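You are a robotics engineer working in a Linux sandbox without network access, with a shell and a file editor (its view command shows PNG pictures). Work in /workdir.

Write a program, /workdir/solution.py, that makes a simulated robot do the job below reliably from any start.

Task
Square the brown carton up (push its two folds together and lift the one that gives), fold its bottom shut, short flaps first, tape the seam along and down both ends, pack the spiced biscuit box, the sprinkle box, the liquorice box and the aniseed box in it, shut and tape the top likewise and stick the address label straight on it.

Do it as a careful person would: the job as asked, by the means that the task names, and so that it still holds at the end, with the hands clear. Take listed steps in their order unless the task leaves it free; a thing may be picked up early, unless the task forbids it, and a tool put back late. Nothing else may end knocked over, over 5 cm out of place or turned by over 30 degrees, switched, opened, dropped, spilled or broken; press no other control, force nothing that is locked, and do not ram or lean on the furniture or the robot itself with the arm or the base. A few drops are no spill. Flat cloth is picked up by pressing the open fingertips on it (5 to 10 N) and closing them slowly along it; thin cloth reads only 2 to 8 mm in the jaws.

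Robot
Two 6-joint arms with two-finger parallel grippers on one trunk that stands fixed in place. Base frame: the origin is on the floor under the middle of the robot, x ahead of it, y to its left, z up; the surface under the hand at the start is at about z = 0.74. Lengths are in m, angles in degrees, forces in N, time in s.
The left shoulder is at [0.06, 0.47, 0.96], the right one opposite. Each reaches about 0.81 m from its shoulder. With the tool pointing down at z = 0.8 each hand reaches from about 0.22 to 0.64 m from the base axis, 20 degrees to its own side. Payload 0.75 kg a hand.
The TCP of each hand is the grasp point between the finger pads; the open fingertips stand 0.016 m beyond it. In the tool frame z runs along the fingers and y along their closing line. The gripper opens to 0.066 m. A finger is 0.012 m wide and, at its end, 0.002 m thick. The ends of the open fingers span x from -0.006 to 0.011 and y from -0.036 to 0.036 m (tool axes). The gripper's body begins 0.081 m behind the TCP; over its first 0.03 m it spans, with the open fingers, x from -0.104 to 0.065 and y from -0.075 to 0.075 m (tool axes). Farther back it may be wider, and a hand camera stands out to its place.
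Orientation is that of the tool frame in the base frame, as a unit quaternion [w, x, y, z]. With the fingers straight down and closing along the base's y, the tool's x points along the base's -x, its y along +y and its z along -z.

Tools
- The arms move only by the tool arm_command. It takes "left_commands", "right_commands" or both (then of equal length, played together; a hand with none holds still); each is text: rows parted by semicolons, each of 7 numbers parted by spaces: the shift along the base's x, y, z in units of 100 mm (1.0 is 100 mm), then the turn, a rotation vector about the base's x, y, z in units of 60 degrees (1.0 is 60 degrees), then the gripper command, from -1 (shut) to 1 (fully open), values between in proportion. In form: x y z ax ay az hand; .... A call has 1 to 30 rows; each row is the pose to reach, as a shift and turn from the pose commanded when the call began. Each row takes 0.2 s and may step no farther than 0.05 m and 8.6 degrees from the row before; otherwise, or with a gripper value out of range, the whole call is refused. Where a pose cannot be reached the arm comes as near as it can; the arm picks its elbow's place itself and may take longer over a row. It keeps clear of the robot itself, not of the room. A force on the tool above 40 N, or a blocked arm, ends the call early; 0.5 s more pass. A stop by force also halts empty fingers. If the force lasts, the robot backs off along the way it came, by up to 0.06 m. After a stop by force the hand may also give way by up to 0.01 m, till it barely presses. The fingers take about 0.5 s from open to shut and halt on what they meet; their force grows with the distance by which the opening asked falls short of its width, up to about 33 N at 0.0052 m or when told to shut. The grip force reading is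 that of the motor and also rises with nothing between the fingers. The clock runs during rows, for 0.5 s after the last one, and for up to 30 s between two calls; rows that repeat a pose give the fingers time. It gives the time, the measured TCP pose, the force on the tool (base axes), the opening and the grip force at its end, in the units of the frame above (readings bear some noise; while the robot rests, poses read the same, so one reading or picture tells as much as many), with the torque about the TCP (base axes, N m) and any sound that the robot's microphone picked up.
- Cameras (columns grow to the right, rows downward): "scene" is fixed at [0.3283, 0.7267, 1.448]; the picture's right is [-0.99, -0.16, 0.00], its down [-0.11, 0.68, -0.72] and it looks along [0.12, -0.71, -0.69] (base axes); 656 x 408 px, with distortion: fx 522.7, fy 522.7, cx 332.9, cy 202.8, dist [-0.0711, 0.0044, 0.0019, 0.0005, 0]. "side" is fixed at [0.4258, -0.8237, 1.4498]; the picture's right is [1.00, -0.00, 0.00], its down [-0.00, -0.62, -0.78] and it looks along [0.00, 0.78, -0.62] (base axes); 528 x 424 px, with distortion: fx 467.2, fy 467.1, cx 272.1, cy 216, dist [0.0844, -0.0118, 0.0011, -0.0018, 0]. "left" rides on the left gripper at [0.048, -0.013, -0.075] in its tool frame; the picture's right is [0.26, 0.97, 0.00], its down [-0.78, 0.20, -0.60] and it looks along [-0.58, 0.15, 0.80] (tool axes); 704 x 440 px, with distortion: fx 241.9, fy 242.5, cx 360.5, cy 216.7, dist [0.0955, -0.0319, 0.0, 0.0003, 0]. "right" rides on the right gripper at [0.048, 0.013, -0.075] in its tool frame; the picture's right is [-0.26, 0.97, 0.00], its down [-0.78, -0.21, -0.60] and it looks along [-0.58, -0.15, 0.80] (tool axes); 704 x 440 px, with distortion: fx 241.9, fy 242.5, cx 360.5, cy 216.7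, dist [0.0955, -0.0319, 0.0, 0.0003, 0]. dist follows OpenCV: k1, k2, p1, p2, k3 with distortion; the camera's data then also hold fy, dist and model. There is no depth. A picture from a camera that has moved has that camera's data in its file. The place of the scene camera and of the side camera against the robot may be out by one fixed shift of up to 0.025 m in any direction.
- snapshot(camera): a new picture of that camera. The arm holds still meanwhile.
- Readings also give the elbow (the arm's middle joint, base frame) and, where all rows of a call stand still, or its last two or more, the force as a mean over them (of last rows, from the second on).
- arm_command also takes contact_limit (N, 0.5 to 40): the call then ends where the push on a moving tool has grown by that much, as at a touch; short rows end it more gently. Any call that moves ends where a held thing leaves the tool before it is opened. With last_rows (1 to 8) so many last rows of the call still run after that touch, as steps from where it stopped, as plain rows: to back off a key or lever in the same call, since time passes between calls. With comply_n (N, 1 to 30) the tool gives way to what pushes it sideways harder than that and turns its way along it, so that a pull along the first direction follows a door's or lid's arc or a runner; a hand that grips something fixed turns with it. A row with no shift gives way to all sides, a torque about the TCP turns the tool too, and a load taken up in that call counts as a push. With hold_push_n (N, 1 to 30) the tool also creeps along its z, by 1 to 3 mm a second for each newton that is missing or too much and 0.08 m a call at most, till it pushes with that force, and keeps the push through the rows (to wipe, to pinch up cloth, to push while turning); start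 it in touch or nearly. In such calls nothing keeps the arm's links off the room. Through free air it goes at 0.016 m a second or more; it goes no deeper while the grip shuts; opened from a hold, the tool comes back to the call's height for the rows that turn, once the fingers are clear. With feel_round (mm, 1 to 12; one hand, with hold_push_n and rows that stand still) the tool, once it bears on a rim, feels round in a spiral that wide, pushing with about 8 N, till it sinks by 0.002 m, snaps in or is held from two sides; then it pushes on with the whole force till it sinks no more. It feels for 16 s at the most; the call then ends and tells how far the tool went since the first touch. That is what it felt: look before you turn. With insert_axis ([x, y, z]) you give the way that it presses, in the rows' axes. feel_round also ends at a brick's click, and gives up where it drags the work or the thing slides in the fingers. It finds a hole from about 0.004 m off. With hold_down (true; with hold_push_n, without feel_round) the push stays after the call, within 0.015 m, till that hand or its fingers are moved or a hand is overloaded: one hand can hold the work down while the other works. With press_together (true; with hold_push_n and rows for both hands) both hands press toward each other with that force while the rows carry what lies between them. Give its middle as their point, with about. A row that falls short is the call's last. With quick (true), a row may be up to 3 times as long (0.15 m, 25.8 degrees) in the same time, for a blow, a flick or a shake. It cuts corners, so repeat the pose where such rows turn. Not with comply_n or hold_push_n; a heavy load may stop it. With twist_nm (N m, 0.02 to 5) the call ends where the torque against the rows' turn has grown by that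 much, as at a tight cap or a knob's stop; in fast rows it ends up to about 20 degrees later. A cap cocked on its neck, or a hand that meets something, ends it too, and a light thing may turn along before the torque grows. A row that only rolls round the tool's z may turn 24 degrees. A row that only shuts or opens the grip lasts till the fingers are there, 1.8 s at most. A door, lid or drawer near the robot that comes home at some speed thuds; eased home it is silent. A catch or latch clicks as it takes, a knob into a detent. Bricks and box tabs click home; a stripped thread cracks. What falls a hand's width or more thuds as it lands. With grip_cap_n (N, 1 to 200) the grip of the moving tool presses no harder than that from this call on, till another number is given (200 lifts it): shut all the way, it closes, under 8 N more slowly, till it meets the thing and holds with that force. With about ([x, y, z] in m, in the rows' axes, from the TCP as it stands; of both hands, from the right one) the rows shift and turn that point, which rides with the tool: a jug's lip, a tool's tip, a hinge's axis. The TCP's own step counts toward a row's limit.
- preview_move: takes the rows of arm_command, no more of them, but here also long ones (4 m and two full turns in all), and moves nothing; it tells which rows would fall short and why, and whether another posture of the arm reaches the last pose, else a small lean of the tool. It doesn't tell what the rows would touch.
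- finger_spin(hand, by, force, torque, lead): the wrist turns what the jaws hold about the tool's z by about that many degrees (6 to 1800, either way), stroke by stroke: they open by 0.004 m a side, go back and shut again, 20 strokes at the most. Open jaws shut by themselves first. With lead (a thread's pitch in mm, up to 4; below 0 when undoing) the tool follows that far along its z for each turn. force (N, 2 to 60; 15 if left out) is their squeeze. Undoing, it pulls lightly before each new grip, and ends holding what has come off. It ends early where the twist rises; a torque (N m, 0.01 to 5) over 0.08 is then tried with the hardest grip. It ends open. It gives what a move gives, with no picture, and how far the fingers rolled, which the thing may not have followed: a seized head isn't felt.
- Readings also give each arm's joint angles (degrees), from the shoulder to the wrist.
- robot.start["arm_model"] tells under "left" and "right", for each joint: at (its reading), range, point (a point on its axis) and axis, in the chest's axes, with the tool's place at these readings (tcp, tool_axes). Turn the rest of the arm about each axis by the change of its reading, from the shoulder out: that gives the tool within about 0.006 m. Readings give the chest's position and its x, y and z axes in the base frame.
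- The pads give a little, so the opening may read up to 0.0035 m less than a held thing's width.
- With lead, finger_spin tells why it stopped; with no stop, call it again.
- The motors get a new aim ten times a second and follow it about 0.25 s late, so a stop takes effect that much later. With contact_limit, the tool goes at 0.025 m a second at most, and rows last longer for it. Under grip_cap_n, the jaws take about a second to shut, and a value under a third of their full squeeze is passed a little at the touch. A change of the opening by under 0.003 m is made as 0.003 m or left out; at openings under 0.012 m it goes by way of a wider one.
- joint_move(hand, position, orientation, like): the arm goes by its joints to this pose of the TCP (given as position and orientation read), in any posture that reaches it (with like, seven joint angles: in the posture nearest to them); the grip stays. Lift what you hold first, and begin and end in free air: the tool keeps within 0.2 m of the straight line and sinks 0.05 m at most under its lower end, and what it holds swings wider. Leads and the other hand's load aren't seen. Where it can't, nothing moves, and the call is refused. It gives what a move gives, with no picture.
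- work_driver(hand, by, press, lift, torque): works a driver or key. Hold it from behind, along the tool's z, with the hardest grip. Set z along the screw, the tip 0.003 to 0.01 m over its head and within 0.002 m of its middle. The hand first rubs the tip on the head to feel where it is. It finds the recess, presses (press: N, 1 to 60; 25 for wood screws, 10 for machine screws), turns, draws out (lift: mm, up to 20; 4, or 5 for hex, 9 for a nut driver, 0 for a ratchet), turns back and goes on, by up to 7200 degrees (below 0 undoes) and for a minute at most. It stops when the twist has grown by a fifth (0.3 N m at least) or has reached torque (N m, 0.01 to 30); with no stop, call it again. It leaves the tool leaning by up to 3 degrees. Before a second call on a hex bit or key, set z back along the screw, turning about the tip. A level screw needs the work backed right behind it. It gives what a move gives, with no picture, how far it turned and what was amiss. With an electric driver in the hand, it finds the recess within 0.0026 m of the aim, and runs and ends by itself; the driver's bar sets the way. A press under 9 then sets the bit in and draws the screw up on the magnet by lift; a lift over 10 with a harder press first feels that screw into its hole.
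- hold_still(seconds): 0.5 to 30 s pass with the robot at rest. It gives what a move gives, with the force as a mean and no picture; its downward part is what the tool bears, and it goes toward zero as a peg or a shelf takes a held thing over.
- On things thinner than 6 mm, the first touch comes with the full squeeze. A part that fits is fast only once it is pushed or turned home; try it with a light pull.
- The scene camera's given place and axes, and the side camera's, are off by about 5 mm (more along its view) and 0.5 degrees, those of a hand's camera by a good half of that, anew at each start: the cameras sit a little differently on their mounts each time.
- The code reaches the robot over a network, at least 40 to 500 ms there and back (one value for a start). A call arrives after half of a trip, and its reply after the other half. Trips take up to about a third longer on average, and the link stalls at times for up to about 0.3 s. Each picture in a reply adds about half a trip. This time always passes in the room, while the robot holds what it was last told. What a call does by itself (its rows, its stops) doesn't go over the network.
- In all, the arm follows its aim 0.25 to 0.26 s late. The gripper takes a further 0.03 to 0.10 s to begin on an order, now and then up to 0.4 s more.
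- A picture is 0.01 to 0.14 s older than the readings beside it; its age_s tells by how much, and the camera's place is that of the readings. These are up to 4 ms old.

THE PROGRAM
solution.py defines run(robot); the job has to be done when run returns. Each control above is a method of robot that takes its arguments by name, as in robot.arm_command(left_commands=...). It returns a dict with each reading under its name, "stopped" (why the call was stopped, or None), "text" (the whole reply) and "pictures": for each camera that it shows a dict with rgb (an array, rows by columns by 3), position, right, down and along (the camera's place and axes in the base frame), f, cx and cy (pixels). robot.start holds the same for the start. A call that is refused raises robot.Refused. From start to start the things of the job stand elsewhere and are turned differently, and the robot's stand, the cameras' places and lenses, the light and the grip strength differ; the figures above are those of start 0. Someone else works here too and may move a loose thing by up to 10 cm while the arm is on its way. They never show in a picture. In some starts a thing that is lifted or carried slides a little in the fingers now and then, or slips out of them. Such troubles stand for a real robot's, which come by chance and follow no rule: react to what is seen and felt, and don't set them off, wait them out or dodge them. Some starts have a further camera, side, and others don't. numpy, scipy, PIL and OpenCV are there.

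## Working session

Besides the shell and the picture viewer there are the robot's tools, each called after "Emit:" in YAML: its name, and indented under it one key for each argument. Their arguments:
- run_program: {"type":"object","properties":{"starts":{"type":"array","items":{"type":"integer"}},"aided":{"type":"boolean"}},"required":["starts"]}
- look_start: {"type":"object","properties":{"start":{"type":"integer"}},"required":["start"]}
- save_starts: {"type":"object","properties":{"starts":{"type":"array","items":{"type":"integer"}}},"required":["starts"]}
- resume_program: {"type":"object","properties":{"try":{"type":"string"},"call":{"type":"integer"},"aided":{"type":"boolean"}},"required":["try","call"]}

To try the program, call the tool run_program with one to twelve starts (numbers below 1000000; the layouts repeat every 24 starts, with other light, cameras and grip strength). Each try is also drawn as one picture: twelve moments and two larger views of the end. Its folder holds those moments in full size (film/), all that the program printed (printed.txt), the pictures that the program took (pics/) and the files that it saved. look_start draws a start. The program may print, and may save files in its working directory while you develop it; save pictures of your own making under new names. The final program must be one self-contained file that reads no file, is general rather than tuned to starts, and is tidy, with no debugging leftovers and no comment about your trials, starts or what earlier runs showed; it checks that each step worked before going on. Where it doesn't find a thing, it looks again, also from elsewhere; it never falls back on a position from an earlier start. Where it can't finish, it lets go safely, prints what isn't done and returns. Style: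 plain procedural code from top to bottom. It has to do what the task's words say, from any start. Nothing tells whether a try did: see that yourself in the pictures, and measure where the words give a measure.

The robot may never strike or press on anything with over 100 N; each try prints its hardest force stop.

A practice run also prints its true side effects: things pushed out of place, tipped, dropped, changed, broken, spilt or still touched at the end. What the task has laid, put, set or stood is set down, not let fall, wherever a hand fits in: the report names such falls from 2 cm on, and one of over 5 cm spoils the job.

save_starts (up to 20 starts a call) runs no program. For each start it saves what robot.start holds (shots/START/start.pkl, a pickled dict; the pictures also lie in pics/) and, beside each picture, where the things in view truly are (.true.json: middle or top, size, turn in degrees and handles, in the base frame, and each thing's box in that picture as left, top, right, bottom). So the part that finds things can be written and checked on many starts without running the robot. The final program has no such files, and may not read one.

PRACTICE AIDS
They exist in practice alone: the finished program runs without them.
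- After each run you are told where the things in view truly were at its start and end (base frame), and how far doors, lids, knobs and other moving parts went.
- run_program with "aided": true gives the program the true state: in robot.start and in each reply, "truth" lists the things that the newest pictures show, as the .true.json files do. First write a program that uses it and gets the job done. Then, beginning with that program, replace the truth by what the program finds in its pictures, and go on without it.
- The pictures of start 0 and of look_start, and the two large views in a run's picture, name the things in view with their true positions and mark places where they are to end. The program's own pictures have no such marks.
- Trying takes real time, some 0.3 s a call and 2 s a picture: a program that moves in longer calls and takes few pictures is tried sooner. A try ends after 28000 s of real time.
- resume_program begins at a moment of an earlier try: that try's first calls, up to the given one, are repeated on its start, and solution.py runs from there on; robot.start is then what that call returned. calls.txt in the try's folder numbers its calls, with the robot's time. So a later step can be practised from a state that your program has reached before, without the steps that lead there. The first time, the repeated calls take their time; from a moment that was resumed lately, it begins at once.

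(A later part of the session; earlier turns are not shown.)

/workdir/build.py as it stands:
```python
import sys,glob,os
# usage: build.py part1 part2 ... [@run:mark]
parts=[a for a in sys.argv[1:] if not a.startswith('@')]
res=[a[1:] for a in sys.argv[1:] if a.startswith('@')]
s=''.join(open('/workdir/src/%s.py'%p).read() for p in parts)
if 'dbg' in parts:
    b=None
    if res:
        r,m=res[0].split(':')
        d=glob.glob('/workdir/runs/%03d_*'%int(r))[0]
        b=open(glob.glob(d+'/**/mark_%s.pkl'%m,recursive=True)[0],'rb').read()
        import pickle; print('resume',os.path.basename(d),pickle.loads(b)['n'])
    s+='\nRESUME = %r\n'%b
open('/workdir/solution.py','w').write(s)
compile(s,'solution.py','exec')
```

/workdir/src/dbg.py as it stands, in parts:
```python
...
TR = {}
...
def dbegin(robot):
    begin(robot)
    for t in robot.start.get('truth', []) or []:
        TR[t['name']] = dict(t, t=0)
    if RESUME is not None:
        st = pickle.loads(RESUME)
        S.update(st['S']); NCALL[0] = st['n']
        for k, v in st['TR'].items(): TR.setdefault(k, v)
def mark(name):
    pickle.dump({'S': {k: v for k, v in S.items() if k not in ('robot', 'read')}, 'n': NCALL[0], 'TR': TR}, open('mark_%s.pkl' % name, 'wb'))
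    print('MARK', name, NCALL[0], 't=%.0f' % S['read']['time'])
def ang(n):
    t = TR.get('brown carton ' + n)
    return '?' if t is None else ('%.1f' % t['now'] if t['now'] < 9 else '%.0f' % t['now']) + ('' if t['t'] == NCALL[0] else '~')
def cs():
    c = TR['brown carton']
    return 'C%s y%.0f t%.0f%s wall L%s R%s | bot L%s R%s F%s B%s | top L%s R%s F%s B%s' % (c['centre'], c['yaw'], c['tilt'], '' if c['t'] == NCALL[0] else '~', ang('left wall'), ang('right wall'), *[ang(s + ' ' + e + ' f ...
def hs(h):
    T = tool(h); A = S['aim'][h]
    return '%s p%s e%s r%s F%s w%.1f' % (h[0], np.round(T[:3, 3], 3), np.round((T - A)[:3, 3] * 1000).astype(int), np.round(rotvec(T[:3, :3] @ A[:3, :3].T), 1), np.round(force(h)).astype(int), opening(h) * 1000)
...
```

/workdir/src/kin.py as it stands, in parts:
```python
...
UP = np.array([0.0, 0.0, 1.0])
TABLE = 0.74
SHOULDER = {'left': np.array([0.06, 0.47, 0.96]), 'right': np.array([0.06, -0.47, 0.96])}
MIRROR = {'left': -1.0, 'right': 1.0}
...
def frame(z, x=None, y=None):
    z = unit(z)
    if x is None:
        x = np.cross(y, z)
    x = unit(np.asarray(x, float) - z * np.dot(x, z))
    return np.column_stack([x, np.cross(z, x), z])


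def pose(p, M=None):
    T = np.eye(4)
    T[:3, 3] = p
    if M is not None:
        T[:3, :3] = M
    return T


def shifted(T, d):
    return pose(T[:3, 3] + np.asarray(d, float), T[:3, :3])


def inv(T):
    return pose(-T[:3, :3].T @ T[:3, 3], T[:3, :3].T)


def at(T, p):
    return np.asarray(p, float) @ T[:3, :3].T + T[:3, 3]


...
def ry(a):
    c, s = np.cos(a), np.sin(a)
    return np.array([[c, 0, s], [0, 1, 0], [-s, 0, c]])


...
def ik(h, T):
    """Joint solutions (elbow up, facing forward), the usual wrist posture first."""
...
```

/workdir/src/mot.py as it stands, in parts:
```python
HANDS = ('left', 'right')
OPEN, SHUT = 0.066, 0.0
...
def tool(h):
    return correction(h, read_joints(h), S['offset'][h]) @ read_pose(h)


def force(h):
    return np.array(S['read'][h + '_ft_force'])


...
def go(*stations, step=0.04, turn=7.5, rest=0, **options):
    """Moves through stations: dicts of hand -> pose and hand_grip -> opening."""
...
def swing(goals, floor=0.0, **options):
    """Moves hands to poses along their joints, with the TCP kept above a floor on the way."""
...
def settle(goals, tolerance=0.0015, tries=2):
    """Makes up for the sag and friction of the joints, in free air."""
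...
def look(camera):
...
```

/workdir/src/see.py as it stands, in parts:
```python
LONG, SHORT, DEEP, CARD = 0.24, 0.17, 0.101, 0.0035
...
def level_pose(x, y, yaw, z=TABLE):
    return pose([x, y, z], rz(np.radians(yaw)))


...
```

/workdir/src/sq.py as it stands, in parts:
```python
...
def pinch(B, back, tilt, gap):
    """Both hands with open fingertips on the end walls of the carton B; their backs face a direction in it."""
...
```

View /workdir/start0/pics/000_scene.png

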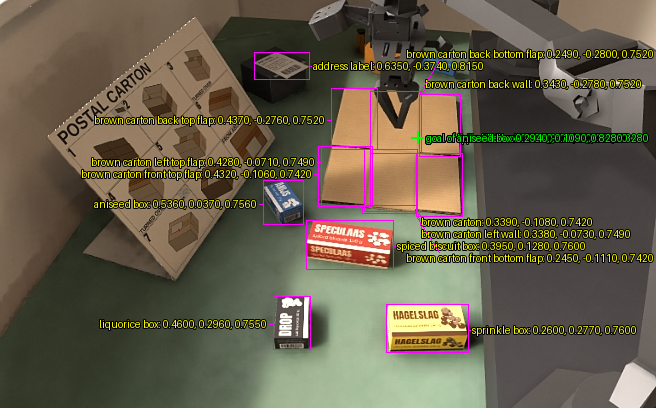

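```bash
cd /workdir && ls runs/039_start18 runs/039_start18/film && sed -n '/development only/,$p' runs/038_start18/solution.py | sed -n '/^def body/,$p' | cut -c1-260 | grep -v RESUME; echo ------; sed -n '/^def body/,$p' runs/039_start18/solution.py | cut -c1-260 | grep -v "^RESUME"
```

```text
runs/039_start18:
calls.txt
film
film.png
mark_short.pkl
mark_stood.pkl
pics
printed.txt
solution.py

runs/039_start18/film:
00_38s.png
01_49s.png
02_61s.png
03_72s.png
04_83s.png
05_97s.png
06_110s.png
07_125s.png
08_140s.png
09_161s.png
10_175s.png
11_181s.png
------
def body():
    """true pose of the tube's middle from the walls' and flaps' centres"""
    g=lambda n:np.array(TR['brown carton '+n]['centre']) if 'brown carton '+n in TR else None
    return g


REST = {h: pose([0.33, -0.3 * m, 1.03], frame([0, 0.15 * m, -1], x=[-0.3, -m, 0])) for h, m in MIRROR.items()}


def survey():
    """Finds the flat carton and calibrates arms and cameras on it."""
    swing(REST, floor=0.95, rest=1)
    views = [look(camera) for camera in S['mount']]
    place = find_flat_carton(views)
    middle = at(level_pose(*place), [0, -SHORT / 2, 0])
    for left, right in zip(*[survey_poses(h, middle, 7) for h in HANDS]):
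        swing({'left': left, 'right': right}, floor=0.92, rest=1)
        views += [look(h) for h in HANDS]
    if TR:
        c = TR['brown carton']
        C, S['offset'], S['mount'], agree = calibrate(views, (*c['centre'][:2], c['yaw'] + 90), (0.4, 0.4, 0.3))
    else:
        C, S['offset'], S['mount'], agree = calibrate(views, place)
    print(np.round(place, 3), agree, {h: o.round(1) for h, o in S['offset'].items()})
    for h in HANDS:
        aim_here(h)
    swing(REST, floor=0.92)
    S['C'] = C


CORNER = {'left': np.array([-0.003, 0, 0.016]), 'right': np.array([0.008, 0, 0.016])}


def pusher(h, y, z, lean):
    """A hand leaning outward with a corner of its fingertips at (y, z) of the lying carton."""
    a = np.radians(lean)
    M = frame([0, MIRROR[h] * np.sin(a), -np.cos(a)], x=[0, 1, 0])
    return pose(np.array([0, y, z]) - M @ CORNER[h], M)


def on_arc(C, angle, squeeze=0.003, down=0.0):
    """Both hands on the two folds while the short walls stand at an angle."""
    t = np.radians(angle)
    left, right = np.interp(angle, [25, 60, 100], [15, 32, 53]), np.interp(angle, [25, 55, 100, 135, 150], [20, 5, -30, -32, -22])
    face, past = np.radians(13 - right), 0.012
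    y = -LONG / 2 - SHORT * np.cos(t) - 0.003 * np.sin(t) - past * np.sin(face) + squeeze
    z = 0.005 + SHORT * np.sin(t) - past * np.cos(face) - down
    return {'left': C @ pusher('left', LONG / 2 + CARD * np.sin(t) - squeeze, 0.011 * np.sin(np.radians(left)), left),
            'right': C @ pusher('right', y, z, right)}


def push_folds(C, height):
    """Pushes the folds together and lifts the upper one. True once the carton has opened."""
    across = C[:3, 1]
    start = {'left': C @ pusher('left', LONG / 2 + 0.008, 0.006, 15), 'right': C @ pusher('right', -LONG / 2 - SHORT - 0.012, height, 20)}
    swing({h: shifted(T, 0.1 * UP) for h, T in start.items()}, floor=0.9, rest=1)
    settle({h: shifted(T, 0.1 * UP) for h, T in start.items()}, 0.006)
    go({h: shifted(T, 0.02 * UP) for h, T in start.items()}, dict(start, left_grip=0.05, right_grip=0.05, step=0.006), rest=1)
    settle(start, 0.001, 3)
    lift, drag, flat, before = 0.0, [], None, None
    for _ in range(60):
        tips = {h: at(inv(C), at(tool(h), CORNER[h])) for h in HANDS}
        span, push = np.linalg.norm((tips['left'] - tips['right'])[1:]), -force('right') @ across
        if span > LONG + SHORT + 0.004:
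            drag = drag[-1:] + [np.clip(push, 0, 8)]
        push -= np.mean(drag or [3])
        if span < LONG + SHORT - 0.008 and lift < 0.04:
            return False
        if flat is None and push > 4 and span < LONG + SHORT + 0.004 and before - span < 0.0007:
            flat = span
        before = span
        if flat and lift > 0.05 and span < flat - 0.005:
            return True
        if flat and (push > 8 or lift < 0.02) and lift < 0.07:
            lift += 0.005 if lift < 0.02 else 0.008
        station = steer({'left': C @ pusher('left', 0, 0, 15), 'right': C @ pusher('right', 0, height + lift, 20)},
                        free=across, limit=0.008 if flat else 0.002)
        station['left'][2, 3] = S['aim']['left'][2, 3] + np.clip((force('left')[2] - 7) / 2500, -0.0015, 0.0015)
        station['left'][:3, 3] -= across * np.clip(tips['left'][1] - LONG / 2, 0, 0.003) * (force('left') @ across < 22)
        station['right'][:3, 3] += across * np.clip(((13 if lift < 0.07 else 19) - push) / 2000, -0.001, 0.002 + lift / 30)
        if not go(station, rest=1):
            return False
        show('%.0f %.1f %.0f' % (lift * 1000, span * 1000, push), 1)
    return False


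def pinch(B, back, tilt, gap):
    """Both hands with open fingertips on the end walls of the carton B; their backs face a direction in it."""
    goals = {}
    for h in HANDS:
        inward = MIRROR[h] * B[:3, 1]
        M = frame(inward, x=-B[:3, :3] @ back) @ ry(np.radians(tilt))
        goals[h] = pose(B[:3, 3] - inward * (LONG / 2 + CARD + gap) - M @ [0.0025, 0, 0.016 + 0.0055 * abs(np.sin(np.radians(tilt)))], M)
    return goals
def flap_tip(h,B,half,a,r=0.06,lean=15,hinge=0.047):
    t=np.radians(a);m=MIRROR[h];l=np.radians(lean)
    M=frame([0,m*np.sin(l),-np.cos(l)],x=[0,m,0])
    p=np.array([0,-m*(half-r*np.sin(t)+0.002*np.cos(t)),hinge+r*np.cos(t)+0.002*np.sin(t)])
    return B@pose(p-M@[np.interp(a,[90,120],[0.008,-0.003]),0,0.016],M)
def run(robot):
    dbegin(robot)
    B=level_pose(0.366,-0.131,0,TABLE+0.088)
    swing(pinch(shifted(B,0.12*UP),UP,35,0.03),floor=0.95)
    go(dict(pinch(B,UP,35,0.02),left_grip=0.066,right_grip=0.066),step=0.02,rest=1);settle(pinch(B,UP,35,0.02),0.002)
    go(pinch(B,UP,35,-0.008),step=0.006,rest=2);print(cs(),hs('left'),hs('right'))
    H=level_pose(0.40,0,0,TABLE+0.18)
    go(pinch(shifted(B,0.06*UP),UP,20,-0.008),pinch(H,UP,0,-0.008),step=0.015,turn=4);print(cs(),hs('left'),hs('right'))
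    go(*[pinch(H@pose([0,0,0],ry(np.radians(a))),UP,0,-0.008) for a in (30,60,90)],step=0.015,turn=5);print(cs(),hs('left'),hs('right'))
    E=level_pose(0.40,0,0,TABLE+0.1372)
    F=E@pose([0,0,0],ry(np.pi/2))
    go(pinch(F,UP,0,-0.008),step=0.006,rest=2);print(cs())
    go(pinch(F,UP,0,0.02),step=0.006);go(pinch(F,UP,0,0.06));print(cs())
    print([TR['brown carton '+n]['centre'] for n in ('left wall','right wall','back wall') if 'brown carton '+n in TR])
    go(pinch(shifted(F,0.1*UP),UP,0,0.08))
    mark('stood')
    swing({h:flap_tip(h,E,0.122,-25) for h in HANDS},floor=0.97)
    go({'left_grip':0.04,'right_grip':0.04})
    for top in (60,90,135):
        go(*[{h:flap_tip(h,E,0.122,a) for h in HANDS} for a in range(-15,top+1,15)],step=0.01,rest=2);print(top,cs(),hs('left'),hs('right'))
        if top==90: look('scene')
        go(*[{h:flap_tip(h,E,0.122,a) for h in HANDS} for a in range(top,-16,-15)],step=0.012,rest=2);print('rel',cs())
    look('scene');look('side')
    mark('short')
```

```bash
cd /workdir && cat > src/e3.py <<'EOF'
def run(robot):
    dbegin(robot)
    print(cs()); print({n:TR['brown carton '+n]['centre'] for n in ('left wall','right wall','back wall') if 'brown carton '+n in TR})
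    c=TR['brown carton']
    B=level_pose(c['centre'][0],c['centre'][1]-0.0065,0,TABLE+0.088)
    t=15
    swing(pinch(shifted(B,0.14*UP),UP,t,0.03),floor=0.95)
    go(dict(pinch(B,UP,t,0.02),left_grip=0.066,right_grip=0.066),step=0.02,rest=1);settle(pinch(B,UP,t,0.02),0.002)
    def sh(n):
        print(n,*['%s %s F%s'%(h[0],(at(inv(B),at(tool(h),[0.0025,0,0.016]))*1000).round().astype(int),force(h).round().astype(int)) for h in HANDS],ang('left wall'),TR['brown carton']['centre'],TR['brown carton']['tilt'])
    for g in (0.008,0.003,0,-0.002,-0.004,-0.006,-0.008,-0.01):
        go(pinch(B,UP,t,g),step=0.004,rest=1);sh(g)
    look('scene')
    for z in (0.01,0.02,0.04,0.06):
        go(pinch(shifted(B,z*UP),UP,t,g),step=0.004,rest=1);sh(z)
    look('scene');look('side')
EOF
python3 build.py kin cam mot see dbg start sq e3 @38:square
```

```text
resume 038_start18 65
```

Emit:
resume_program:
  try: "038_start18"
  call: 65
  aided: true

```text
start 18: the program ran to its end; ended at 148 s after 19 calls; force stops 0; side effects: parcel right is still touched; parcel left is still touched; picture: runs/042_start18/film.png
truly, at the start (base frame, m): brown carton middle [0.45, 0.035, 0.742], turned -90.0 degrees; spiced biscuit box middle [0.371, 0.256, 0.76], turned 163.0 degrees; brown carton inside top [0.405, 0.035, 0.828], turned -90.0 degrees; sprinkle box middle [0.468, 0.392, 0.76], turned 17.0 degrees; liquorice box middle [0.609, 0.355, 0.755], turned 0.0 degrees; aniseed box middle [0.637, 0.107, 0.756], turned -41.0 degrees; address label middle [0.665, -0.32, 0.815], turned -90.0 degrees; brown carton front bottom flap middle [0.356, 0.035, 0.742], turned to 0.0 degrees (shut 90.0, open 0.0); brown carton back bottom flap middle [0.356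, -0.135, 0.752], turned to 0.0 degrees (shut 90.0, open 0.0); brown carton left bottom flap middle [0.36, 0.07, 0.749], turned to 0.0 degrees (shut 90.0, open 0.0); brown carton right bottom flap middle [0.36, -0.17, 0.745], turned to -0.0 degrees (shut 90.0, open 0.0); brown carton back wall middle [0.45, -0.135, 0.752], turned to 178.0 degrees (shut 90.0, open 0.0); brown carton left wall middle [0.45, 0.07, 0.749], turned to 2.0 degrees (shut 90.0, open 0.0); brown carton right wall middle [0.45, -0.17, 0.745], turned to 2.0 degrees (shut 90.0, open 0.0); brown carton left top flap middle [0.54, 0.07, 0.749], turned to 0.0 degrees (shut 90.0, open 0.0); brown carton front top flap middle [0.544, 0.035, 0.742], turned to 0.0 degrees (shut 90.0, open 0.0)
truly, at the end (base frame, m): brown carton middle [0.369, -0.113, 0.793], turned -90.0 degrees; spiced biscuit box middle [0.371, 0.256, 0.76], turned 163.0 degrees; sprinkle box middle [0.468, 0.392, 0.76], turned 17.0 degrees; liquorice box middle [0.609, 0.355, 0.755], turned 0.0 degrees; aniseed box middle [0.639, 0.107, 0.756], turned -42.0 degrees; address label middle [0.665, -0.32, 0.815], turned -90.0 degrees; brown carton right wall middle [0.373, -0.25, 0.885], turned to 76.3 degrees (shut 90.0, open 0.0); brown carton left wall middle [0.375, -0.007, 0.872], turned to 76.4 degrees (shut 90.0, open 0.0); brown carton right bottom flap middle [0.283, -0.249, 0.891], turned to -0.0 degrees (shut 90.0, open 0.0); brown carton left top flap middle [0.465, -0.008, 0.866], turned to 0.0 degrees (shut 90.0, open 0.0); brown carton left bottom flap middle [0.285, -0.006, 0.878], turned to 0.0 degrees (shut 90.0, open 0.0); brown carton right top flap middle [0.463, -0.251, 0.879], turned to -0.0 degrees (shut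 90.0, open 0.0); brown carton back wall middle [0.379, -0.144, 0.964], turned to 103.7 degrees (shut 90.0, open 0.0); brown carton back bottom flap middle [0.286, -0.143, 0.97], turned to 0.0 degrees (shut 90.0, open 0.0); brown carton back top flap middle [0.473, -0.145, 0.958], turned to 0.0 degrees (shut 90.0, open 0.0); brown carton front top flap middle [0.462, -0.115, 0.787], turned to 0.2 degrees (shut 90.0, open 0.0)
truly, parts that move: brown carton front bottom flap turns from 90 (shut) to 0 (open) degrees: 0 at the start, 0 to 0.9 on the way, 0.9 at the end; brown carton back bottom flap turns from 90 (shut) to 0 (open) degrees: 0 at the start, 0 to 0 on the way, 0 at the end; brown carton left bottom flap turns from 90 (shut) to 0 (open) degrees: 0 at the start, 0 to 0 on the way, 0 at the end; brown carton right bottom flap turns from 90 (shut) to 0 (open) degrees: -0 at the start, -0 to -0 on the way, -0 at the end; brown carton back wall turns from 90 (shut) to 0 (open) degrees: 178 at the start, 94.2 to 178 on the way, 103.7 at the end; brown carton left wall turns from 90 (shut) to 0 (open) degrees: 2 at the start, 2 to 85.8 on the way, 76.4 at the end; brown carton right wall turns from 90 (shut) to 0 (open) degrees: 2 at the start, 2 to 85.8 on the way, 76.3 at the end; brown carton left top flap turns from 90 (shut) to 0 (open) degrees: 0 at the start, 0 to 0 on the way, 0 at the end
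C[0.366, -0.125, 0.742] y-90 t0~ wall L86~ R86~ | bot L0.0~ R-0.0~ F0.9~ B0.0~ | top L0.0~ R-0.0~ F0.2~ B0.0~
{'left wall': [0.365, -0.01, 0.829], 'right wall': [0.366, -0.253, 0.828], 'back wall': [0.366, -0.138, 0.915]}
0.008 l [  1 133   2] F[-3  4  2] r [  -1 -134   -2] F[ 3  0 -1] 86 [0.366, -0.125, 0.742] 0
0.003 l [  1 128   3] F[-4  4  3] r [  -3 -128   -2] F[ 2 -1 -1] 86 [0.366, -0.125, 0.742] 0
0 l [  1 126   3] F[-4  4  2] r [  -2 -126   -2] F[ 1 -1  0] 86 [0.366, -0.124, 0.742] 0
-0.002 l [  2 125   3] F[-4  7  5] r [  -2 -126   -2] F[ 0 -4 -1] 86 [0.366, -0.124, 0.742] 0
-0.004 l [  4 124   3] F[-5 10  4] r [  -1 -127   -2] F[-2 -8  2] 85 [0.367, -0.124, 0.742] 0
-0.006 l [  6 125   3] F[-5 12  5] r [   0 -127   -3] F[ -1 -10   2] 85 [0.369, -0.123, 0.742] 0
-0.008 l [  9 125   3] F[-6 14  6] r [   1 -127   -3] F[ -2 -12   1] 84 [0.371, -0.123, 0.742] 0
-0.01 l [ 12 124   3] F[-6 17  7] r [   2 -128   -3] F[ -3 -14   2] 83 [0.373, -0.122, 0.742] 0
0.01 l [ 12 126   3] F[ 4  5 -4] r [   4 -126    7] F[ 2 -8 -5] 81 [0.374, -0.12, 0.747] 2
0.02 l [ 11 126  10] F[ 4  5 -5] r [   5 -125   17] F[ 3 -8 -5] 78 [0.37, -0.116, 0.754] 4
0.04 l [ 11 126  31] F[ 4  5 -6] r [   3 -125   37] F[ 3 -8 -4] 76 [0.368, -0.113, 0.774] 5
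0.06 l [ 11 127  49] F[ 4  6 -5] r [   5 -124   57] F[ 3 -9 -4] 76 [0.369, -0.113, 0.793] 5
```

```bash
cd /workdir && cat > src/e3.py <<'EOF'
def pinch2(B,tilt,gap,bias=0.006):
    g=pinch(B,UP,tilt,gap)
    return {h:shifted(T,B[:3,2]*bias*MIRROR[h]) for h,T in g.items()}
def flap_tip(h,B,half,a,r=0.06,lean=15,hinge=0.047):
    t=np.radians(a);m=MIRROR[h];l=np.radians(lean)
    M=frame([0,m*np.sin(l),-np.cos(l)],x=[0,m,0])
    p=np.array([0,-m*(half-r*np.sin(t)+0.002*np.cos(t)),hinge+r*np.cos(t)+0.002*np.sin(t)])
    return B@pose(p-M@[np.interp(a,[90,120],[0.008,-0.003]),0,0.016],M)
def run(robot):
    dbegin(robot)
    c=TR['brown carton']
    B=level_pose(c['centre'][0],c['centre'][1]-0.0065,0,TABLE+0.088)
    t=15;g=-0.005
    swing(pinch2(shifted(B,0.14*UP),t,0.03),floor=0.95)
    go(dict(pinch2(B,t,0.02),left_grip=0.066,right_grip=0.066),step=0.02,rest=1);settle(pinch2(B,t,0.006),0.002,3)
    go(pinch2(B,t,g),step=0.004,rest=1);print(cs(),hs('left'),hs('right'))
    H=level_pose(0.40,-0.04,0,TABLE+0.19)
    go(pinch2(shifted(B,0.05*UP),t,g),pinch2(H,0,g),step=0.02,turn=5);print(cs(),hs('left'),hs('right'))
    go(*[pinch2(H@pose([0,0,0],ry(np.radians(a))),0,g) for a in (30,60,90)],step=0.015,turn=7);print(cs(),hs('left'),hs('right'))
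    E=level_pose(0.40,-0.04,0,TABLE+0.1372)
    F=E@pose([0,0,0],ry(np.pi/2))
    go(pinch2(F,0,g),step=0.008,rest=1);print(cs())
    go(pinch2(F,0,0.02),step=0.006);go(pinch2(F,0,0.06));print(cs())
    print([TR['brown carton '+n]['centre'] for n in ('left wall','right wall','back wall') if 'brown carton '+n in TR])
    go(pinch2(shifted(F,0.1*UP),0,0.08))
    look('scene');print(cs())
    mark('stood')
EOF
python3 build.py kin cam mot see dbg start sq e3 @38:square
```

```text
resume 038_start18 65
```

Emit:
resume_program:
  try: "038_start18"
  call: 65
  aided: true

```text
start 18: the program ran to its end; ended at 145 s after 12 calls; force stops 0; side effects: parcel is still touched; picture: runs/043_start18/film.png
truly, at the start (base frame, m): brown carton middle [0.45, 0.035, 0.742], turned -90.0 degrees; spiced biscuit box middle [0.371, 0.256, 0.76], turned 163.0 degrees; brown carton inside top [0.405, 0.035, 0.828], turned -90.0 degrees; sprinkle box middle [0.468, 0.392, 0.76], turned 17.0 degrees; liquorice box middle [0.609, 0.355, 0.755], turned 0.0 degrees; aniseed box middle [0.637, 0.107, 0.756], turned -41.0 degrees; address label middle [0.665, -0.32, 0.815], turned -90.0 degrees; brown carton front bottom flap middle [0.356, 0.035, 0.742], turned to 0.0 degrees (shut 90.0, open 0.0); brown carton back bottom flap middle [0.356, -0.135, 0.752], turned to 0.0 degrees (shut 90.0, open 0.0); brown carton left bottom flap middle [0.36, 0.07, 0.749], turned to 0.0 degrees (shut 90.0, open 0.0); brown carton right bottom flap middle [0.36, -0.17, 0.745], turned to -0.0 degrees (shut 90.0, open 0.0); brown carton back wall middle [0.45, -0.135, 0.752], turned to 178.0 degrees (shut 90.0, open 0.0); brown carton left wall middle [0.45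, 0.07, 0.749], turned to 2.0 degrees (shut 90.0, open 0.0); brown carton right wall middle [0.45, -0.17, 0.745], turned to 2.0 degrees (shut 90.0, open 0.0); brown carton left top flap middle [0.54, 0.07, 0.749], turned to 0.0 degrees (shut 90.0, open 0.0); brown carton front top flap middle [0.544, 0.035, 0.742], turned to 0.0 degrees (shut 90.0, open 0.0)
truly, at the end (base frame, m): brown carton middle [0.171, -0.039, 0.848], turned -90.0 degrees; spiced biscuit box middle [0.371, 0.256, 0.76], turned 163.0 degrees; brown carton inside top [0.236, -0.039, 0.921], turned -90.0 degrees; sprinkle box middle [0.468, 0.392, 0.76], turned 17.0 degrees; liquorice box middle [0.609, 0.355, 0.755], turned 0.0 degrees; aniseed box middle [0.639, 0.107, 0.756], turned -42.0 degrees; address label middle [0.665, -0.32, 0.815], turned -90.0 degrees; brown carton left wall middle [0.251, 0.079, 0.879], turned to 87.4 degrees (shut 90.0, open 0.0); brown carton right wall middle [0.253, -0.164, 0.879], turned to 87.4 degrees (shut 90.0, open 0.0); brown carton left bottom flap middle [0.219, 0.079, 0.963], turned to -0.0 degrees (shut 90.0, open 0.0); brown carton right bottom flap middle [0.22, -0.164, 0.963], turned to 0.0 degrees (shut 90.0, open 0.0); brown carton back wall middle [0.333, -0.046, 0.911], turned to 92.6 degrees (shut 90.0, open 0.0); brown carton left top flap middle [0.284, 0.079, 0.795], turned to 0.6 degrees (shut 90.0, open 0.0); brown carton right top flap middle [0.285, -0.164, 0.796], turned to -0.1 degrees (shut 90.0, open 0.0); brown carton back bottom flap middle [0.299, -0.046, 0.998], turned to 0.0 degrees (shut 90.0, open 0.0); blue tape gun middle [0.459, -0.393, 0.769], turned -10.0 degrees
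truly, parts that move: brown carton front bottom flap turns from 90 (shut) to 0 (open) degrees: 0 at the start, 0 to 0.9 on the way, 0.9 at the end; brown carton back bottom flap turns from 90 (shut) to 0 (open) degrees: 0 at the start, 0 to 0 on the way, 0 at the end; brown carton left bottom flap turns from 90 (shut) to 0 (open) degrees: 0 at the start, 0 to 0 on the way, -0 at the end; brown carton right bottom flap turns from 90 (shut) to 0 (open) degrees: -0 at the start, -0 to -0 on the way, 0 at the end; brown carton back wall turns from 90 (shut) to 0 (open) degrees: 178 at the start, 87.3 to 178 on the way, 92.6 at the end; brown carton left wall turns from 90 (shut) to 0 (open) degrees: 2 at the start, 2 to 92.7 on the way, 87.4 at the end; brown carton right wall turns from 90 (shut) to 0 (open) degrees: 2 at the start, 2 to 92.7 on the way, 87.4 at the end; brown carton left top flap turns from 90 (shut) to 0 (open) degrees: 0 at the start, 0 to 0.6 on the way, 0.6 at the end
C[0.369, -0.126, 0.742] y-90 t0 wall L87 R87 | bot L0.0 R-0.0 F0.9~ B0.0 | top L0.0 R-0.0 F0.2~ B0.0 l p[0.373 0.009 0.83 ] e[7 5 1] r[-0.2  0.   1. ] F[-2 11  3] w65.9 r p[ 0.369 -0.273  0.84 ] e[ 3 -7 -1] r[-0.1 -0.1 -0.7] F[-1 -8  3] w65.9
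C[0.324, -0.044, 0.846] y-92 t48 wall L92 R92 | bot L0.0 R-0.0 F0.9~ B0.0 | top L0.0 R-0.0 F0.2~ B0.0 l p[0.406 0.1   0.923] e[ 6  5 -4] r[0.3 0.3 1. ] F[ 4 -1 -4] w65.9 r p[ 0.401 -0.181  0.939] e[ 1 -6  1] r[-0.2  0.1 -0.6] F[-4 -5  2] w65.9
C[0.316, -0.04, 0.992] y-91 t128 wall L93 R93 | bot L0.0 R-0.0 F0.9~ B0.0 | top L0.0 R-0.0 F0.2~ B0.0 l p[0.403 0.101 0.925] e[ 6  6 -5] r[0.2 0.3 1. ] F[ 4  2 -4] w65.9 r p[ 0.411 -0.18   0.93 ] e[ 3 -5  0] r[ 0.1 -0.2 -0.3] F[-4 -4  1] w65.9
C[0.311, -0.038, 0.941] y-90 t121 wall L89 R89 | bot L0.0 R-0.0 F0.9~ B0.0 | top L-0.0 R-0.0 F0.2~ B7.9
C[0.171, -0.039, 0.848] y-90 t69 wall L87 R87 | bot L-0.0 R0.0 F0.9~ B0.0~ | top L0.6 R-0.1 F0.2~ B1.3
[[0.251, 0.079, 0.879], [0.253, -0.164, 0.879], [0.333, -0.046, 0.911]]
C[0.171, -0.039, 0.848] y-90 t69 wall L87 R87 | bot L-0.0 R0.0 F0.9~ B0.0 | top L0.6 R-0.1 F0.2~ B1.3~
MARK stood 77 t=144
```

```bash
cd /workdir && sed -i 's/right_grip=0.066),step=0.02/right_grip=0.0),step=0.02/' src/e3.py && python3 build.py kin cam mot see dbg start sq e3 @38:square
```

```text
resume 038_start18 65
```

Emit:
resume_program:
  try: "038_start18"
  call: 65
  aided: true

```text
start 18: the program ran to its end; ended at 145 s after 12 calls; force stops 0; side effects: none; picture: runs/044_start18/film.png
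truly, at the start (base frame, m): brown carton middle [0.45, 0.035, 0.742], turned -90.0 degrees; spiced biscuit box middle [0.371, 0.256, 0.76], turned 163.0 degrees; brown carton inside top [0.405, 0.035, 0.828], turned -90.0 degrees; sprinkle box middle [0.468, 0.392, 0.76], turned 17.0 degrees; liquorice box middle [0.609, 0.355, 0.755], turned 0.0 degrees; aniseed box middle [0.637, 0.107, 0.756], turned -41.0 degrees; address label middle [0.665, -0.32, 0.815], turned -90.0 degrees; brown carton front bottom flap middle [0.356, 0.035, 0.742], turned to 0.0 degrees (shut 90.0, open 0.0); brown carton back bottom flap middle [0.356, -0.135, 0.752], turned to 0.0 degrees (shut 90.0, open 0.0); brown carton left bottom flap middle [0.36, 0.07, 0.749], turned to 0.0 degrees (shut 90.0, open 0.0); brown carton right bottom flap middle [0.36, -0.17, 0.745], turned to -0.0 degrees (shut 90.0, open 0.0); brown carton back wall middle [0.45, -0.135, 0.752], turned to 178.0 degrees (shut 90.0, open 0.0); brown carton left wall middle [0.45, 0.07, 0.749], turned to 2.0 degrees (shut 90.0, open 0.0); brown carton right wall middle [0.45, -0.17, 0.745], turned to 2.0 degrees (shut 90.0, open 0.0); brown carton left top flap middle [0.54, 0.07, 0.749], turned to 0.0 degrees (shut 90.0, open 0.0); brown carton front top flap middle [0.544, 0.035, 0.742], turned to 0.0 degrees (shut 90.0, open 0.0)
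truly, at the end (base frame, m): brown carton middle [0.523, -0.028, 0.929], turned -88.0 degrees; spiced biscuit box middle [0.371, 0.256, 0.76], turned 163.0 degrees; brown carton inside top [0.579, -0.026, 0.85], turned -88.0 degrees; sprinkle box middle [0.468, 0.392, 0.76], turned 17.0 degrees; liquorice box middle [0.609, 0.355, 0.755], turned 0.0 degrees; aniseed box middle [0.639, 0.107, 0.756], turned -41.0 degrees; address label middle [0.665, -0.32, 0.815], turned -90.0 degrees; brown carton left top flap middle [0.443, 0.083, 0.831], turned to -0.2 degrees (shut 90.0, open 0.0); brown carton right top flap middle [0.449, -0.161, 0.832], turned to 0.0 degrees (shut 90.0, open 0.0); brown carton left wall middle [0.532, 0.085, 0.844], turned to 83.8 degrees (shut 90.0, open 0.0); brown carton right wall middle [0.538, -0.159, 0.844], turned to 83.8 degrees (shut 90.0, open 0.0); brown carton front top flap middle [0.43, -0.031, 0.916], turned to 0.8 degrees (shut 90.0, open 0.0); blue tape gun middle [0.459, -0.393, 0.769], turned -10.0 degrees; brown carton left bottom flap middle [0.621, 0.087, 0.856], turned to 0.0 degrees (shut 90.0, open 0.0); brown carton right bottom flap middle [0.628, -0.156, 0.857], turned to -0.0 degrees (shut 90.0, open 0.0); brown carton front bottom flap middle [0.616, -0.025, 0.942], turned to 1.1 degrees (shut 90.0, open 0.0)
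truly, parts that move: brown carton front bottom flap turns from 90 (shut) to 0 (open) degrees: 0 at the start, 0 to 1.1 on the way, 1.1 at the end; brown carton back bottom flap turns from 90 (shut) to 0 (open) degrees: 0 at the start, 0 to 0 on the way, 0 at the end; brown carton left bottom flap turns from 90 (shut) to 0 (open) degrees: 0 at the start, 0 to 0 on the way, 0 at the end; brown carton right bottom flap turns from 90 (shut) to 0 (open) degrees: -0 at the start, -0 to -0 on the way, -0 at the end; brown carton back wall turns from 90 (shut) to 0 (open) degrees: 178 at the start, 91.1 to 178 on the way, 96.3 at the end; brown carton left wall turns from 90 (shut) to 0 (open) degrees: 2 at the start, 2 to 88.9 on the way, 83.8 at the end; brown carton right wall turns from 90 (shut) to 0 (open) degrees: 2 at the start, 2 to 88.9 on the way, 83.8 at the end; brown carton left top flap turns from 90 (shut) to 0 (open) degrees: 0 at the start, -0.2 to 0 on the way, -0.2 at the end
C[0.37, -0.125, 0.742] y-90 t0 wall L86 R86 | bot L0.0 R-0.0 F0.9~ B0.0 | top L0.0 R-0.0 F0.2~ B0.0 l p[0.372 0.008 0.83 ] e[6 5 2] r[-0.2  0.2  0.6] F[-4 11  4] w65.9 r p[ 0.369 -0.273  0.84 ] e[ 3 -7 -1] r[ 0.  -0.1 -1.1] F[ 2 -6  0] w0.0
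C[0.329, -0.05, 0.86] y-88 t50 wall L88 R88 | bot L0.0 R-0.0 F0.9~ B0.0 | top L0.0 R-0.0 F0.2~ B0.0 l p[0.404 0.099 0.922] e[ 4  4 -4] r[0.5 0.3 0.7] F[ 4 -1 -4] w65.9 r p[ 0.403 -0.182  0.94 ] e[ 3 -8  2] r[-0.3  0.  -1.2] F[-4 -4  2] w0.0
C[0.334, -0.043, 1.001] y-85 t138 wall L87 R87 | bot L0.0 R-0.0 F0.9~ B0.0 | top L0.0 R-0.0 F0.2~ B0.0 l p[0.402 0.1   0.927] e[ 6  6 -3] r[0.1 0.4 0.9] F[ 3  2 -3] w65.9 r p[ 0.412 -0.181  0.929] e[ 3 -6 -1] r[-0.2 -0.1 -0.6] F[-3 -5  1] w0.0
C[0.323, -0.044, 0.941] y-86 t122 wall L89 R89 | bot L0.0 R-0.0 F0.9~ B0.0 | top L-0.2 R-0.0 F0.2~ B7.9
C[0.523, -0.028, 0.929] y-88 t172 wall L84 R84 | bot L0.0 R-0.0 F0.9~ B0.0~ | top L-0.2 R0.0 F0.8 B1.5
[[0.532, 0.085, 0.844], [0.538, -0.159, 0.844], [0.527, -0.034, 0.757]]
C[0.523, -0.028, 0.929] y-88 t172 wall L84 R84 | bot L0.0 R-0.0 F1.1 B0.0~ | top L-0.2 R0.0 F0.8 B1.5~
MARK stood 77 t=144
```

```bash
cd /workdir && cat > t.py <<'EOF'
exec(''.join(open('src/%s.py'%p).read() for p in 'kin cam mot see sq'.split()))
np.set_printoptions(precision=0,suppress=True,linewidth=200)
for (x,y,z,yaw) in ((0.36,-0.12,0.828,0),(0.40,-0.04,0.93,0),(0.42,-0.05,0.877,0),(0.42,-0.05,0.877,25),(0.42,-0.05,0.8,25)):
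  for tilt in (25,):
    for roll in (-45,0,45):
        B=level_pose(x,y,yaw,z);r=np.radians(roll)
        g=pinch(B,np.array([np.sin(r),0,np.cos(r)]),tilt,0)
        print(x,y,z,yaw,tilt,roll,*['%s %s d%.0f'%(h[0],ik(h,T)[:1],1000*np.linalg.norm(T[:3,3]-0.2*T[:3,2]-SHOULDER[h])) for h,T in g.items()])
EOF
python3 t.py | sed 's/array//g'
```

```text
0.36 -0.12 0.828 0 25 -45 l [([ 49.,  37., 118., 151.,  49., 145.])] d362 r [([  7.,  29., 144., 113.,  70., 139.])] d244
0.36 -0.12 0.828 0 25 0 l [([  42.,   37.,  107.,  110.,   46., -142.])] d405 r [([   6.,   27.,  131.,   85.,   65., -156.])] d304
0.36 -0.12 0.828 0 25 45 l [([ 36.,  47.,  92.,  92.,  65., -89.])] d460 r [([   5.,   38.,  115.,   70.,   81., -105.])] d374
0.4 -0.04 0.93 0 25 -45 l [([ 35.,  17., 124., 125.,  45., 165.])] d335 r [([ 22.,  12., 133., 114.,  53., 166.])] d297
0.4 -0.04 0.93 0 25 0 l [([  29.,   21.,  110.,   88.,   52., -123.])] d395 r [([  18.,   16.,  118.,   83.,   60., -128.])] d363
0.4 -0.04 0.93 0 25 45 l [([ 25.,  33.,  95.,  80.,  74., -78.])] d450 r [([ 15.,  29., 103.,  75.,  81., -83.])] d423
0.42 -0.05 0.877 0 25 -45 l [([ 34.,  28., 119., 129.,  49., 158.])] d355 r [([ 19.,  23., 130., 116.,  58., 157.])] d310
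0.42 -0.05 0.877 0 25 0 l [([  29.,   31.,  106.,   92.,   52., -130.])] d412 r [([  15.,   26.,  115.,   85.,   61., -136.])] d374
0.42 -0.05 0.877 0 25 45 l [([ 25.,  42.,  89.,  81.,  74., -81.])] d472 r [([ 13.,  38.,  98.,  74.,  81., -88.])] d439
0.42 -0.05 0.877 25 25 -45 l [([  58.,   23.,  131., -166.,   47.,  126.])] d306 r [([ 13.,  39.,  96., -98., -73.,  -1.])] d447
0.42 -0.05 0.877 25 25 0 l [([  46.,   20.,  127.,  148.,   35., -161.])] d321 r [([  15.,   46.,   76.,   63.,   85., -123.])] d512
0.42 -0.05 0.877 25 25 45 l [([  35.,   27.,  121.,  118.,   54., -103.])] d350 r [([ 16.,  63.,  46.,  63., 108., -70.])] d578
0.42 -0.05 0.8 25 25 -45 l [([  58.,   38.,  128., -168.,   59.,  129.])] d320 r [([ 13.,  50.,  94.,  84.,  72., 171.])] d456
0.42 -0.05 0.8 25 25 0 l [([  46.,   34.,  126.,  155.,   46., -171.])] d328 r [([  15.,   55.,   74.,   64.,   82., -130.])] d516
0.42 -0.05 0.8 25 25 45 l [([  35.,   41.,  118.,  125.,   60., -114.])] d361 r [] d585
```

```bash
cd /workdir && cat > src/turn.py <<'EOF'


TIP = np.array([-0.003, 0, 0.016])


def pinch(P, gap, roll=0.0, skew=0.0):
    """Both hands with shut fingertips on the carton's end walls, on an axis through P."""
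    goals = {}
    for h in HANDS:
        turned = P @ pose([0, 0, 0], ry(np.radians(roll)))
        M = frame([0, MIRROR[h], 0], x=-UP) @ ry(np.radians(25))
        goals[h] = turned @ pose([0, -MIRROR[h] * (LONG / 2 + CARD + gap), MIRROR[h] * skew] - M @ TIP, M)
    return goals


def quarter_turn(P, top, end, skew=0.0):
    """Pinches the carton at P, lifts it so that it tips forward, and rolls it down until P is at end."""
    swing(pinch(shifted(P, 0.16 * UP), 0.05, -5, skew), floor=1.0)
    go(dict(pinch(P, 0.025, -5, skew), left_grip=SHUT, right_grip=SHUT), step=0.025, rest=1)
    settle(pinch(P, 0.008, -5, skew), 0.002, 3)
    go(pinch(P, -0.005, -5, skew), step=0.004, rest=1)
    print('pinched', cs())
    drop = top - (end[2, 3] - TABLE)
    run_in = np.sqrt(top ** 2 - (top - drop) ** 2) + 0.02
    first = end @ pose([-run_in, 0, drop + 0.006])
    go(pinch(shifted(P, 0.03 * UP), -0.005, 5, skew), pinch(first, -0.005, 40, skew), step=0.012, turn=4, rest=2)
    print('hanging', cs())
    for s in np.linspace(0, 1, 5)[1:]:
        go(pinch(end @ pose([-run_in * (1 - s), 0, drop * (1 - s ** 2)]), -0.005, 40 + 10 * s, skew), step=0.01)
        print(cs()[:40], force('left').round(), force('right').round())
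    go(pinch(end, 0.012, 50, skew), pinch(end, 0.05, 50, skew), step=0.008)
    go(pinch(shifted(end, 0.12 * UP), 0.07, 20, skew))
EOF
cat > src/e3.py <<'EOF'
def run(robot):
    dbegin(robot)
    c=TR['brown carton']
    P=level_pose(c['centre'][0]-0.037,c['centre'][1]-0.0065,0,TABLE+0.088+0.008)
    quarter_turn(P,np.hypot(0.174,0.096),level_pose(0.43,-0.04,0,TABLE+0.174),0.006)
    look('scene');print(cs())
    print([TR['brown carton '+n]['centre'] for n in ('left wall','right wall','back wall') if 'brown carton '+n in TR])
    mark('stood')
EOF
python3 - <<'EOF'
s=open('/workdir/src/sq.py').read()
open('/workdir/src/sq.py','w').write(s[:s.index('\n\ndef pinch')])
EOF
python3 build.py kin cam mot see dbg start sq turn e3 @38:square
```

```text
resume 038_start18 65
```

Emit:
resume_program:
  try: "038_start18"
  call: 65
  aided: true

```text
start 18: the program ran to its end; ended at 146 s after 13 calls; force stops 0; side effects: none; picture: runs/045_start18/film.png
truly, at the start (base frame, m): brown carton middle [0.45, 0.035, 0.742], turned -90.0 degrees; spiced biscuit box middle [0.371, 0.256, 0.76], turned 163.0 degrees; brown carton inside top [0.405, 0.035, 0.828], turned -90.0 degrees; sprinkle box middle [0.468, 0.392, 0.76], turned 17.0 degrees; liquorice box middle [0.609, 0.355, 0.755], turned 0.0 degrees; aniseed box middle [0.637, 0.107, 0.756], turned -41.0 degrees; address label middle [0.665, -0.32, 0.815], turned -90.0 degrees; brown carton front bottom flap middle [0.356, 0.035, 0.742], turned to 0.0 degrees (shut 90.0, open 0.0); brown carton back bottom flap middle [0.356, -0.135, 0.752], turned to 0.0 degrees (shut 90.0, open 0.0); brown carton left bottom flap middle [0.36, 0.07, 0.749], turned to 0.0 degrees (shut 90.0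, open 0.0); brown carton right bottom flap middle [0.36, -0.17, 0.745], turned to -0.0 degrees (shut 90.0, open 0.0); brown carton back wall middle [0.45, -0.135, 0.752], turned to 178.0 degrees (shut 90.0, open 0.0); brown carton left wall middle [0.45, 0.07, 0.749], turned to 2.0 degrees (shut 90.0, open 0.0); brown carton right wall middle [0.45, -0.17, 0.745], turned to 2.0 degrees (shut 90.0, open 0.0); brown carton left top flap middle [0.54, 0.07, 0.749], turned to 0.0 degrees (shut 90.0, open 0.0); brown carton front top flap middle [0.544, 0.035, 0.742], turned to 0.0 degrees (shut 90.0, open 0.0)
truly, at the end (base frame, m): brown carton middle [0.388, -0.125, 0.742], turned -85.0 degrees; spiced biscuit box middle [0.371, 0.256, 0.76], turned 163.0 degrees; sprinkle box middle [0.468, 0.392, 0.76], turned 17.0 degrees; liquorice box middle [0.609, 0.355, 0.755], turned 0.0 degrees; aniseed box middle [0.639, 0.107, 0.756], turned -42.0 degrees; address label middle [0.665, -0.32, 0.815], turned -90.0 degrees; brown carton back wall middle [0.393, -0.181, 0.906], turned to 109.2 degrees (shut 90.0, open 0.0); brown carton back top flap middle [0.486, -0.172, 0.905], turned to 0.8 degrees (shut 90.0, open 0.0); brown carton back bottom flap middle [0.299, -0.19, 0.906], turned to 0.0 degrees (shut 90.0, open 0.0); brown carton right wall middle [0.402, -0.274, 0.823], turned to 70.8 degrees (shut 90.0, open 0.0); brown carton right top flap middle [0.491, -0.266, 0.823], turned to -0.2 degrees (shut 90.0, open 0.0); brown carton right bottom flap middle [0.312, -0.283, 0.823], turned to -0.0 degrees (shut 90.0, open 0.0); brown carton left top flap middle [0.468, -0.023, 0.825], turned to -0.1 degrees (shut 90.0, open 0.0); brown carton left wall middle [0.379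, -0.032, 0.825], turned to 70.8 degrees (shut 90.0, open 0.0); blue tape gun middle [0.459, -0.393, 0.769], turned -10.0 degrees; brown carton left bottom flap middle [0.289, -0.04, 0.825], turned to 0.0 degrees (shut 90.0, open 0.0)
truly, parts that move: brown carton front bottom flap turns from 90 (shut) to 0 (open) degrees: 0 at the start, 0 to 0.9 on the way, 0.9 at the end; brown carton back bottom flap turns from 90 (shut) to 0 (open) degrees: 0 at the start, 0 to 0 on the way, 0 at the end; brown carton left bottom flap turns from 90 (shut) to 0 (open) degrees: 0 at the start, 0 to 0 on the way, 0 at the end; brown carton right bottom flap turns from 90 (shut) to 0 (open) degrees: -0 at the start, -0 to -0 on the way, -0 at the end; brown carton back wall turns from 90 (shut) to 0 (open) degrees: 178 at the start, 83.5 to 178 on the way, 109.2 at the end; brown carton left wall turns from 90 (shut) to 0 (open) degrees: 2 at the start, 2 to 96.5 on the way, 70.8 at the end; brown carton right wall turns from 90 (shut) to 0 (open) degrees: 2 at the start, 2 to 96.5 on the way, 70.8 at the end; brown carton left top flap turns from 90 (shut) to 0 (open) degrees: 0 at the start, -0.1 to 0 on the way, -0.1 at the end
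pinched C[0.365, -0.124, 0.742] y-90 t0 wall L86 R86 | bot L0.0 R-0.0 F0.9 B0.0 | top L0.0 R-0.0 F0.2~ B0.0
hanging C[0.361, -0.113, 0.742] y-92 t0 wall L88 R88 | bot L0.0 R-0.0 F0.9 B0.0 | top L0.0 R-0.0 F0.2~ B0.0
C[0.361, -0.113, 0.742] y-92 t0 wall L88 [-4.  2.  1.] [-3. -1.  1.]
C[0.361, -0.113, 0.743] y-92 t1 wall L89 [-4.  2.  1.] [-5. -1.  2.]
C[0.37, -0.116, 0.746] y-89 t5 wall L92  [-6.  2.  1.] [-8. -2.  9.]
C[0.387, -0.126, 0.746] y-85 t5 wall L96 [-6.  2.  2.] [-11.   0.  18.]
C[0.388, -0.125, 0.742] y-85 t0 wall L71 R71 | bot L0.0 R-0.0 F0.9~ B0.0 | top L-0.1 R-0.2 F3.7~ B0.8
[[0.379, -0.032, 0.825], [0.402, -0.274, 0.823], [0.393, -0.181, 0.906]]
MARK stood 78 t=145
```

```bash
cd /workdir && sed -i 's/-0.005/-0.012/g; s/ry(np.radians(25))/ry(np.radians(18))/' src/turn.py && sed -i "s/print('pinched', cs())/print('pinched', cs()[:50], hs('left'), hs('right'))/; s/print('hanging', cs())/print('hanging', cs()[:50], hs('left'), hs('right'))/" src/turn.py && sed -i 's/0.174),0.006)/0.174),0.005)/' src/e3.py && python3 build.py kin cam mot see dbg start sq turn e3 @38:square
```

```text
resume 038_start18 65
```

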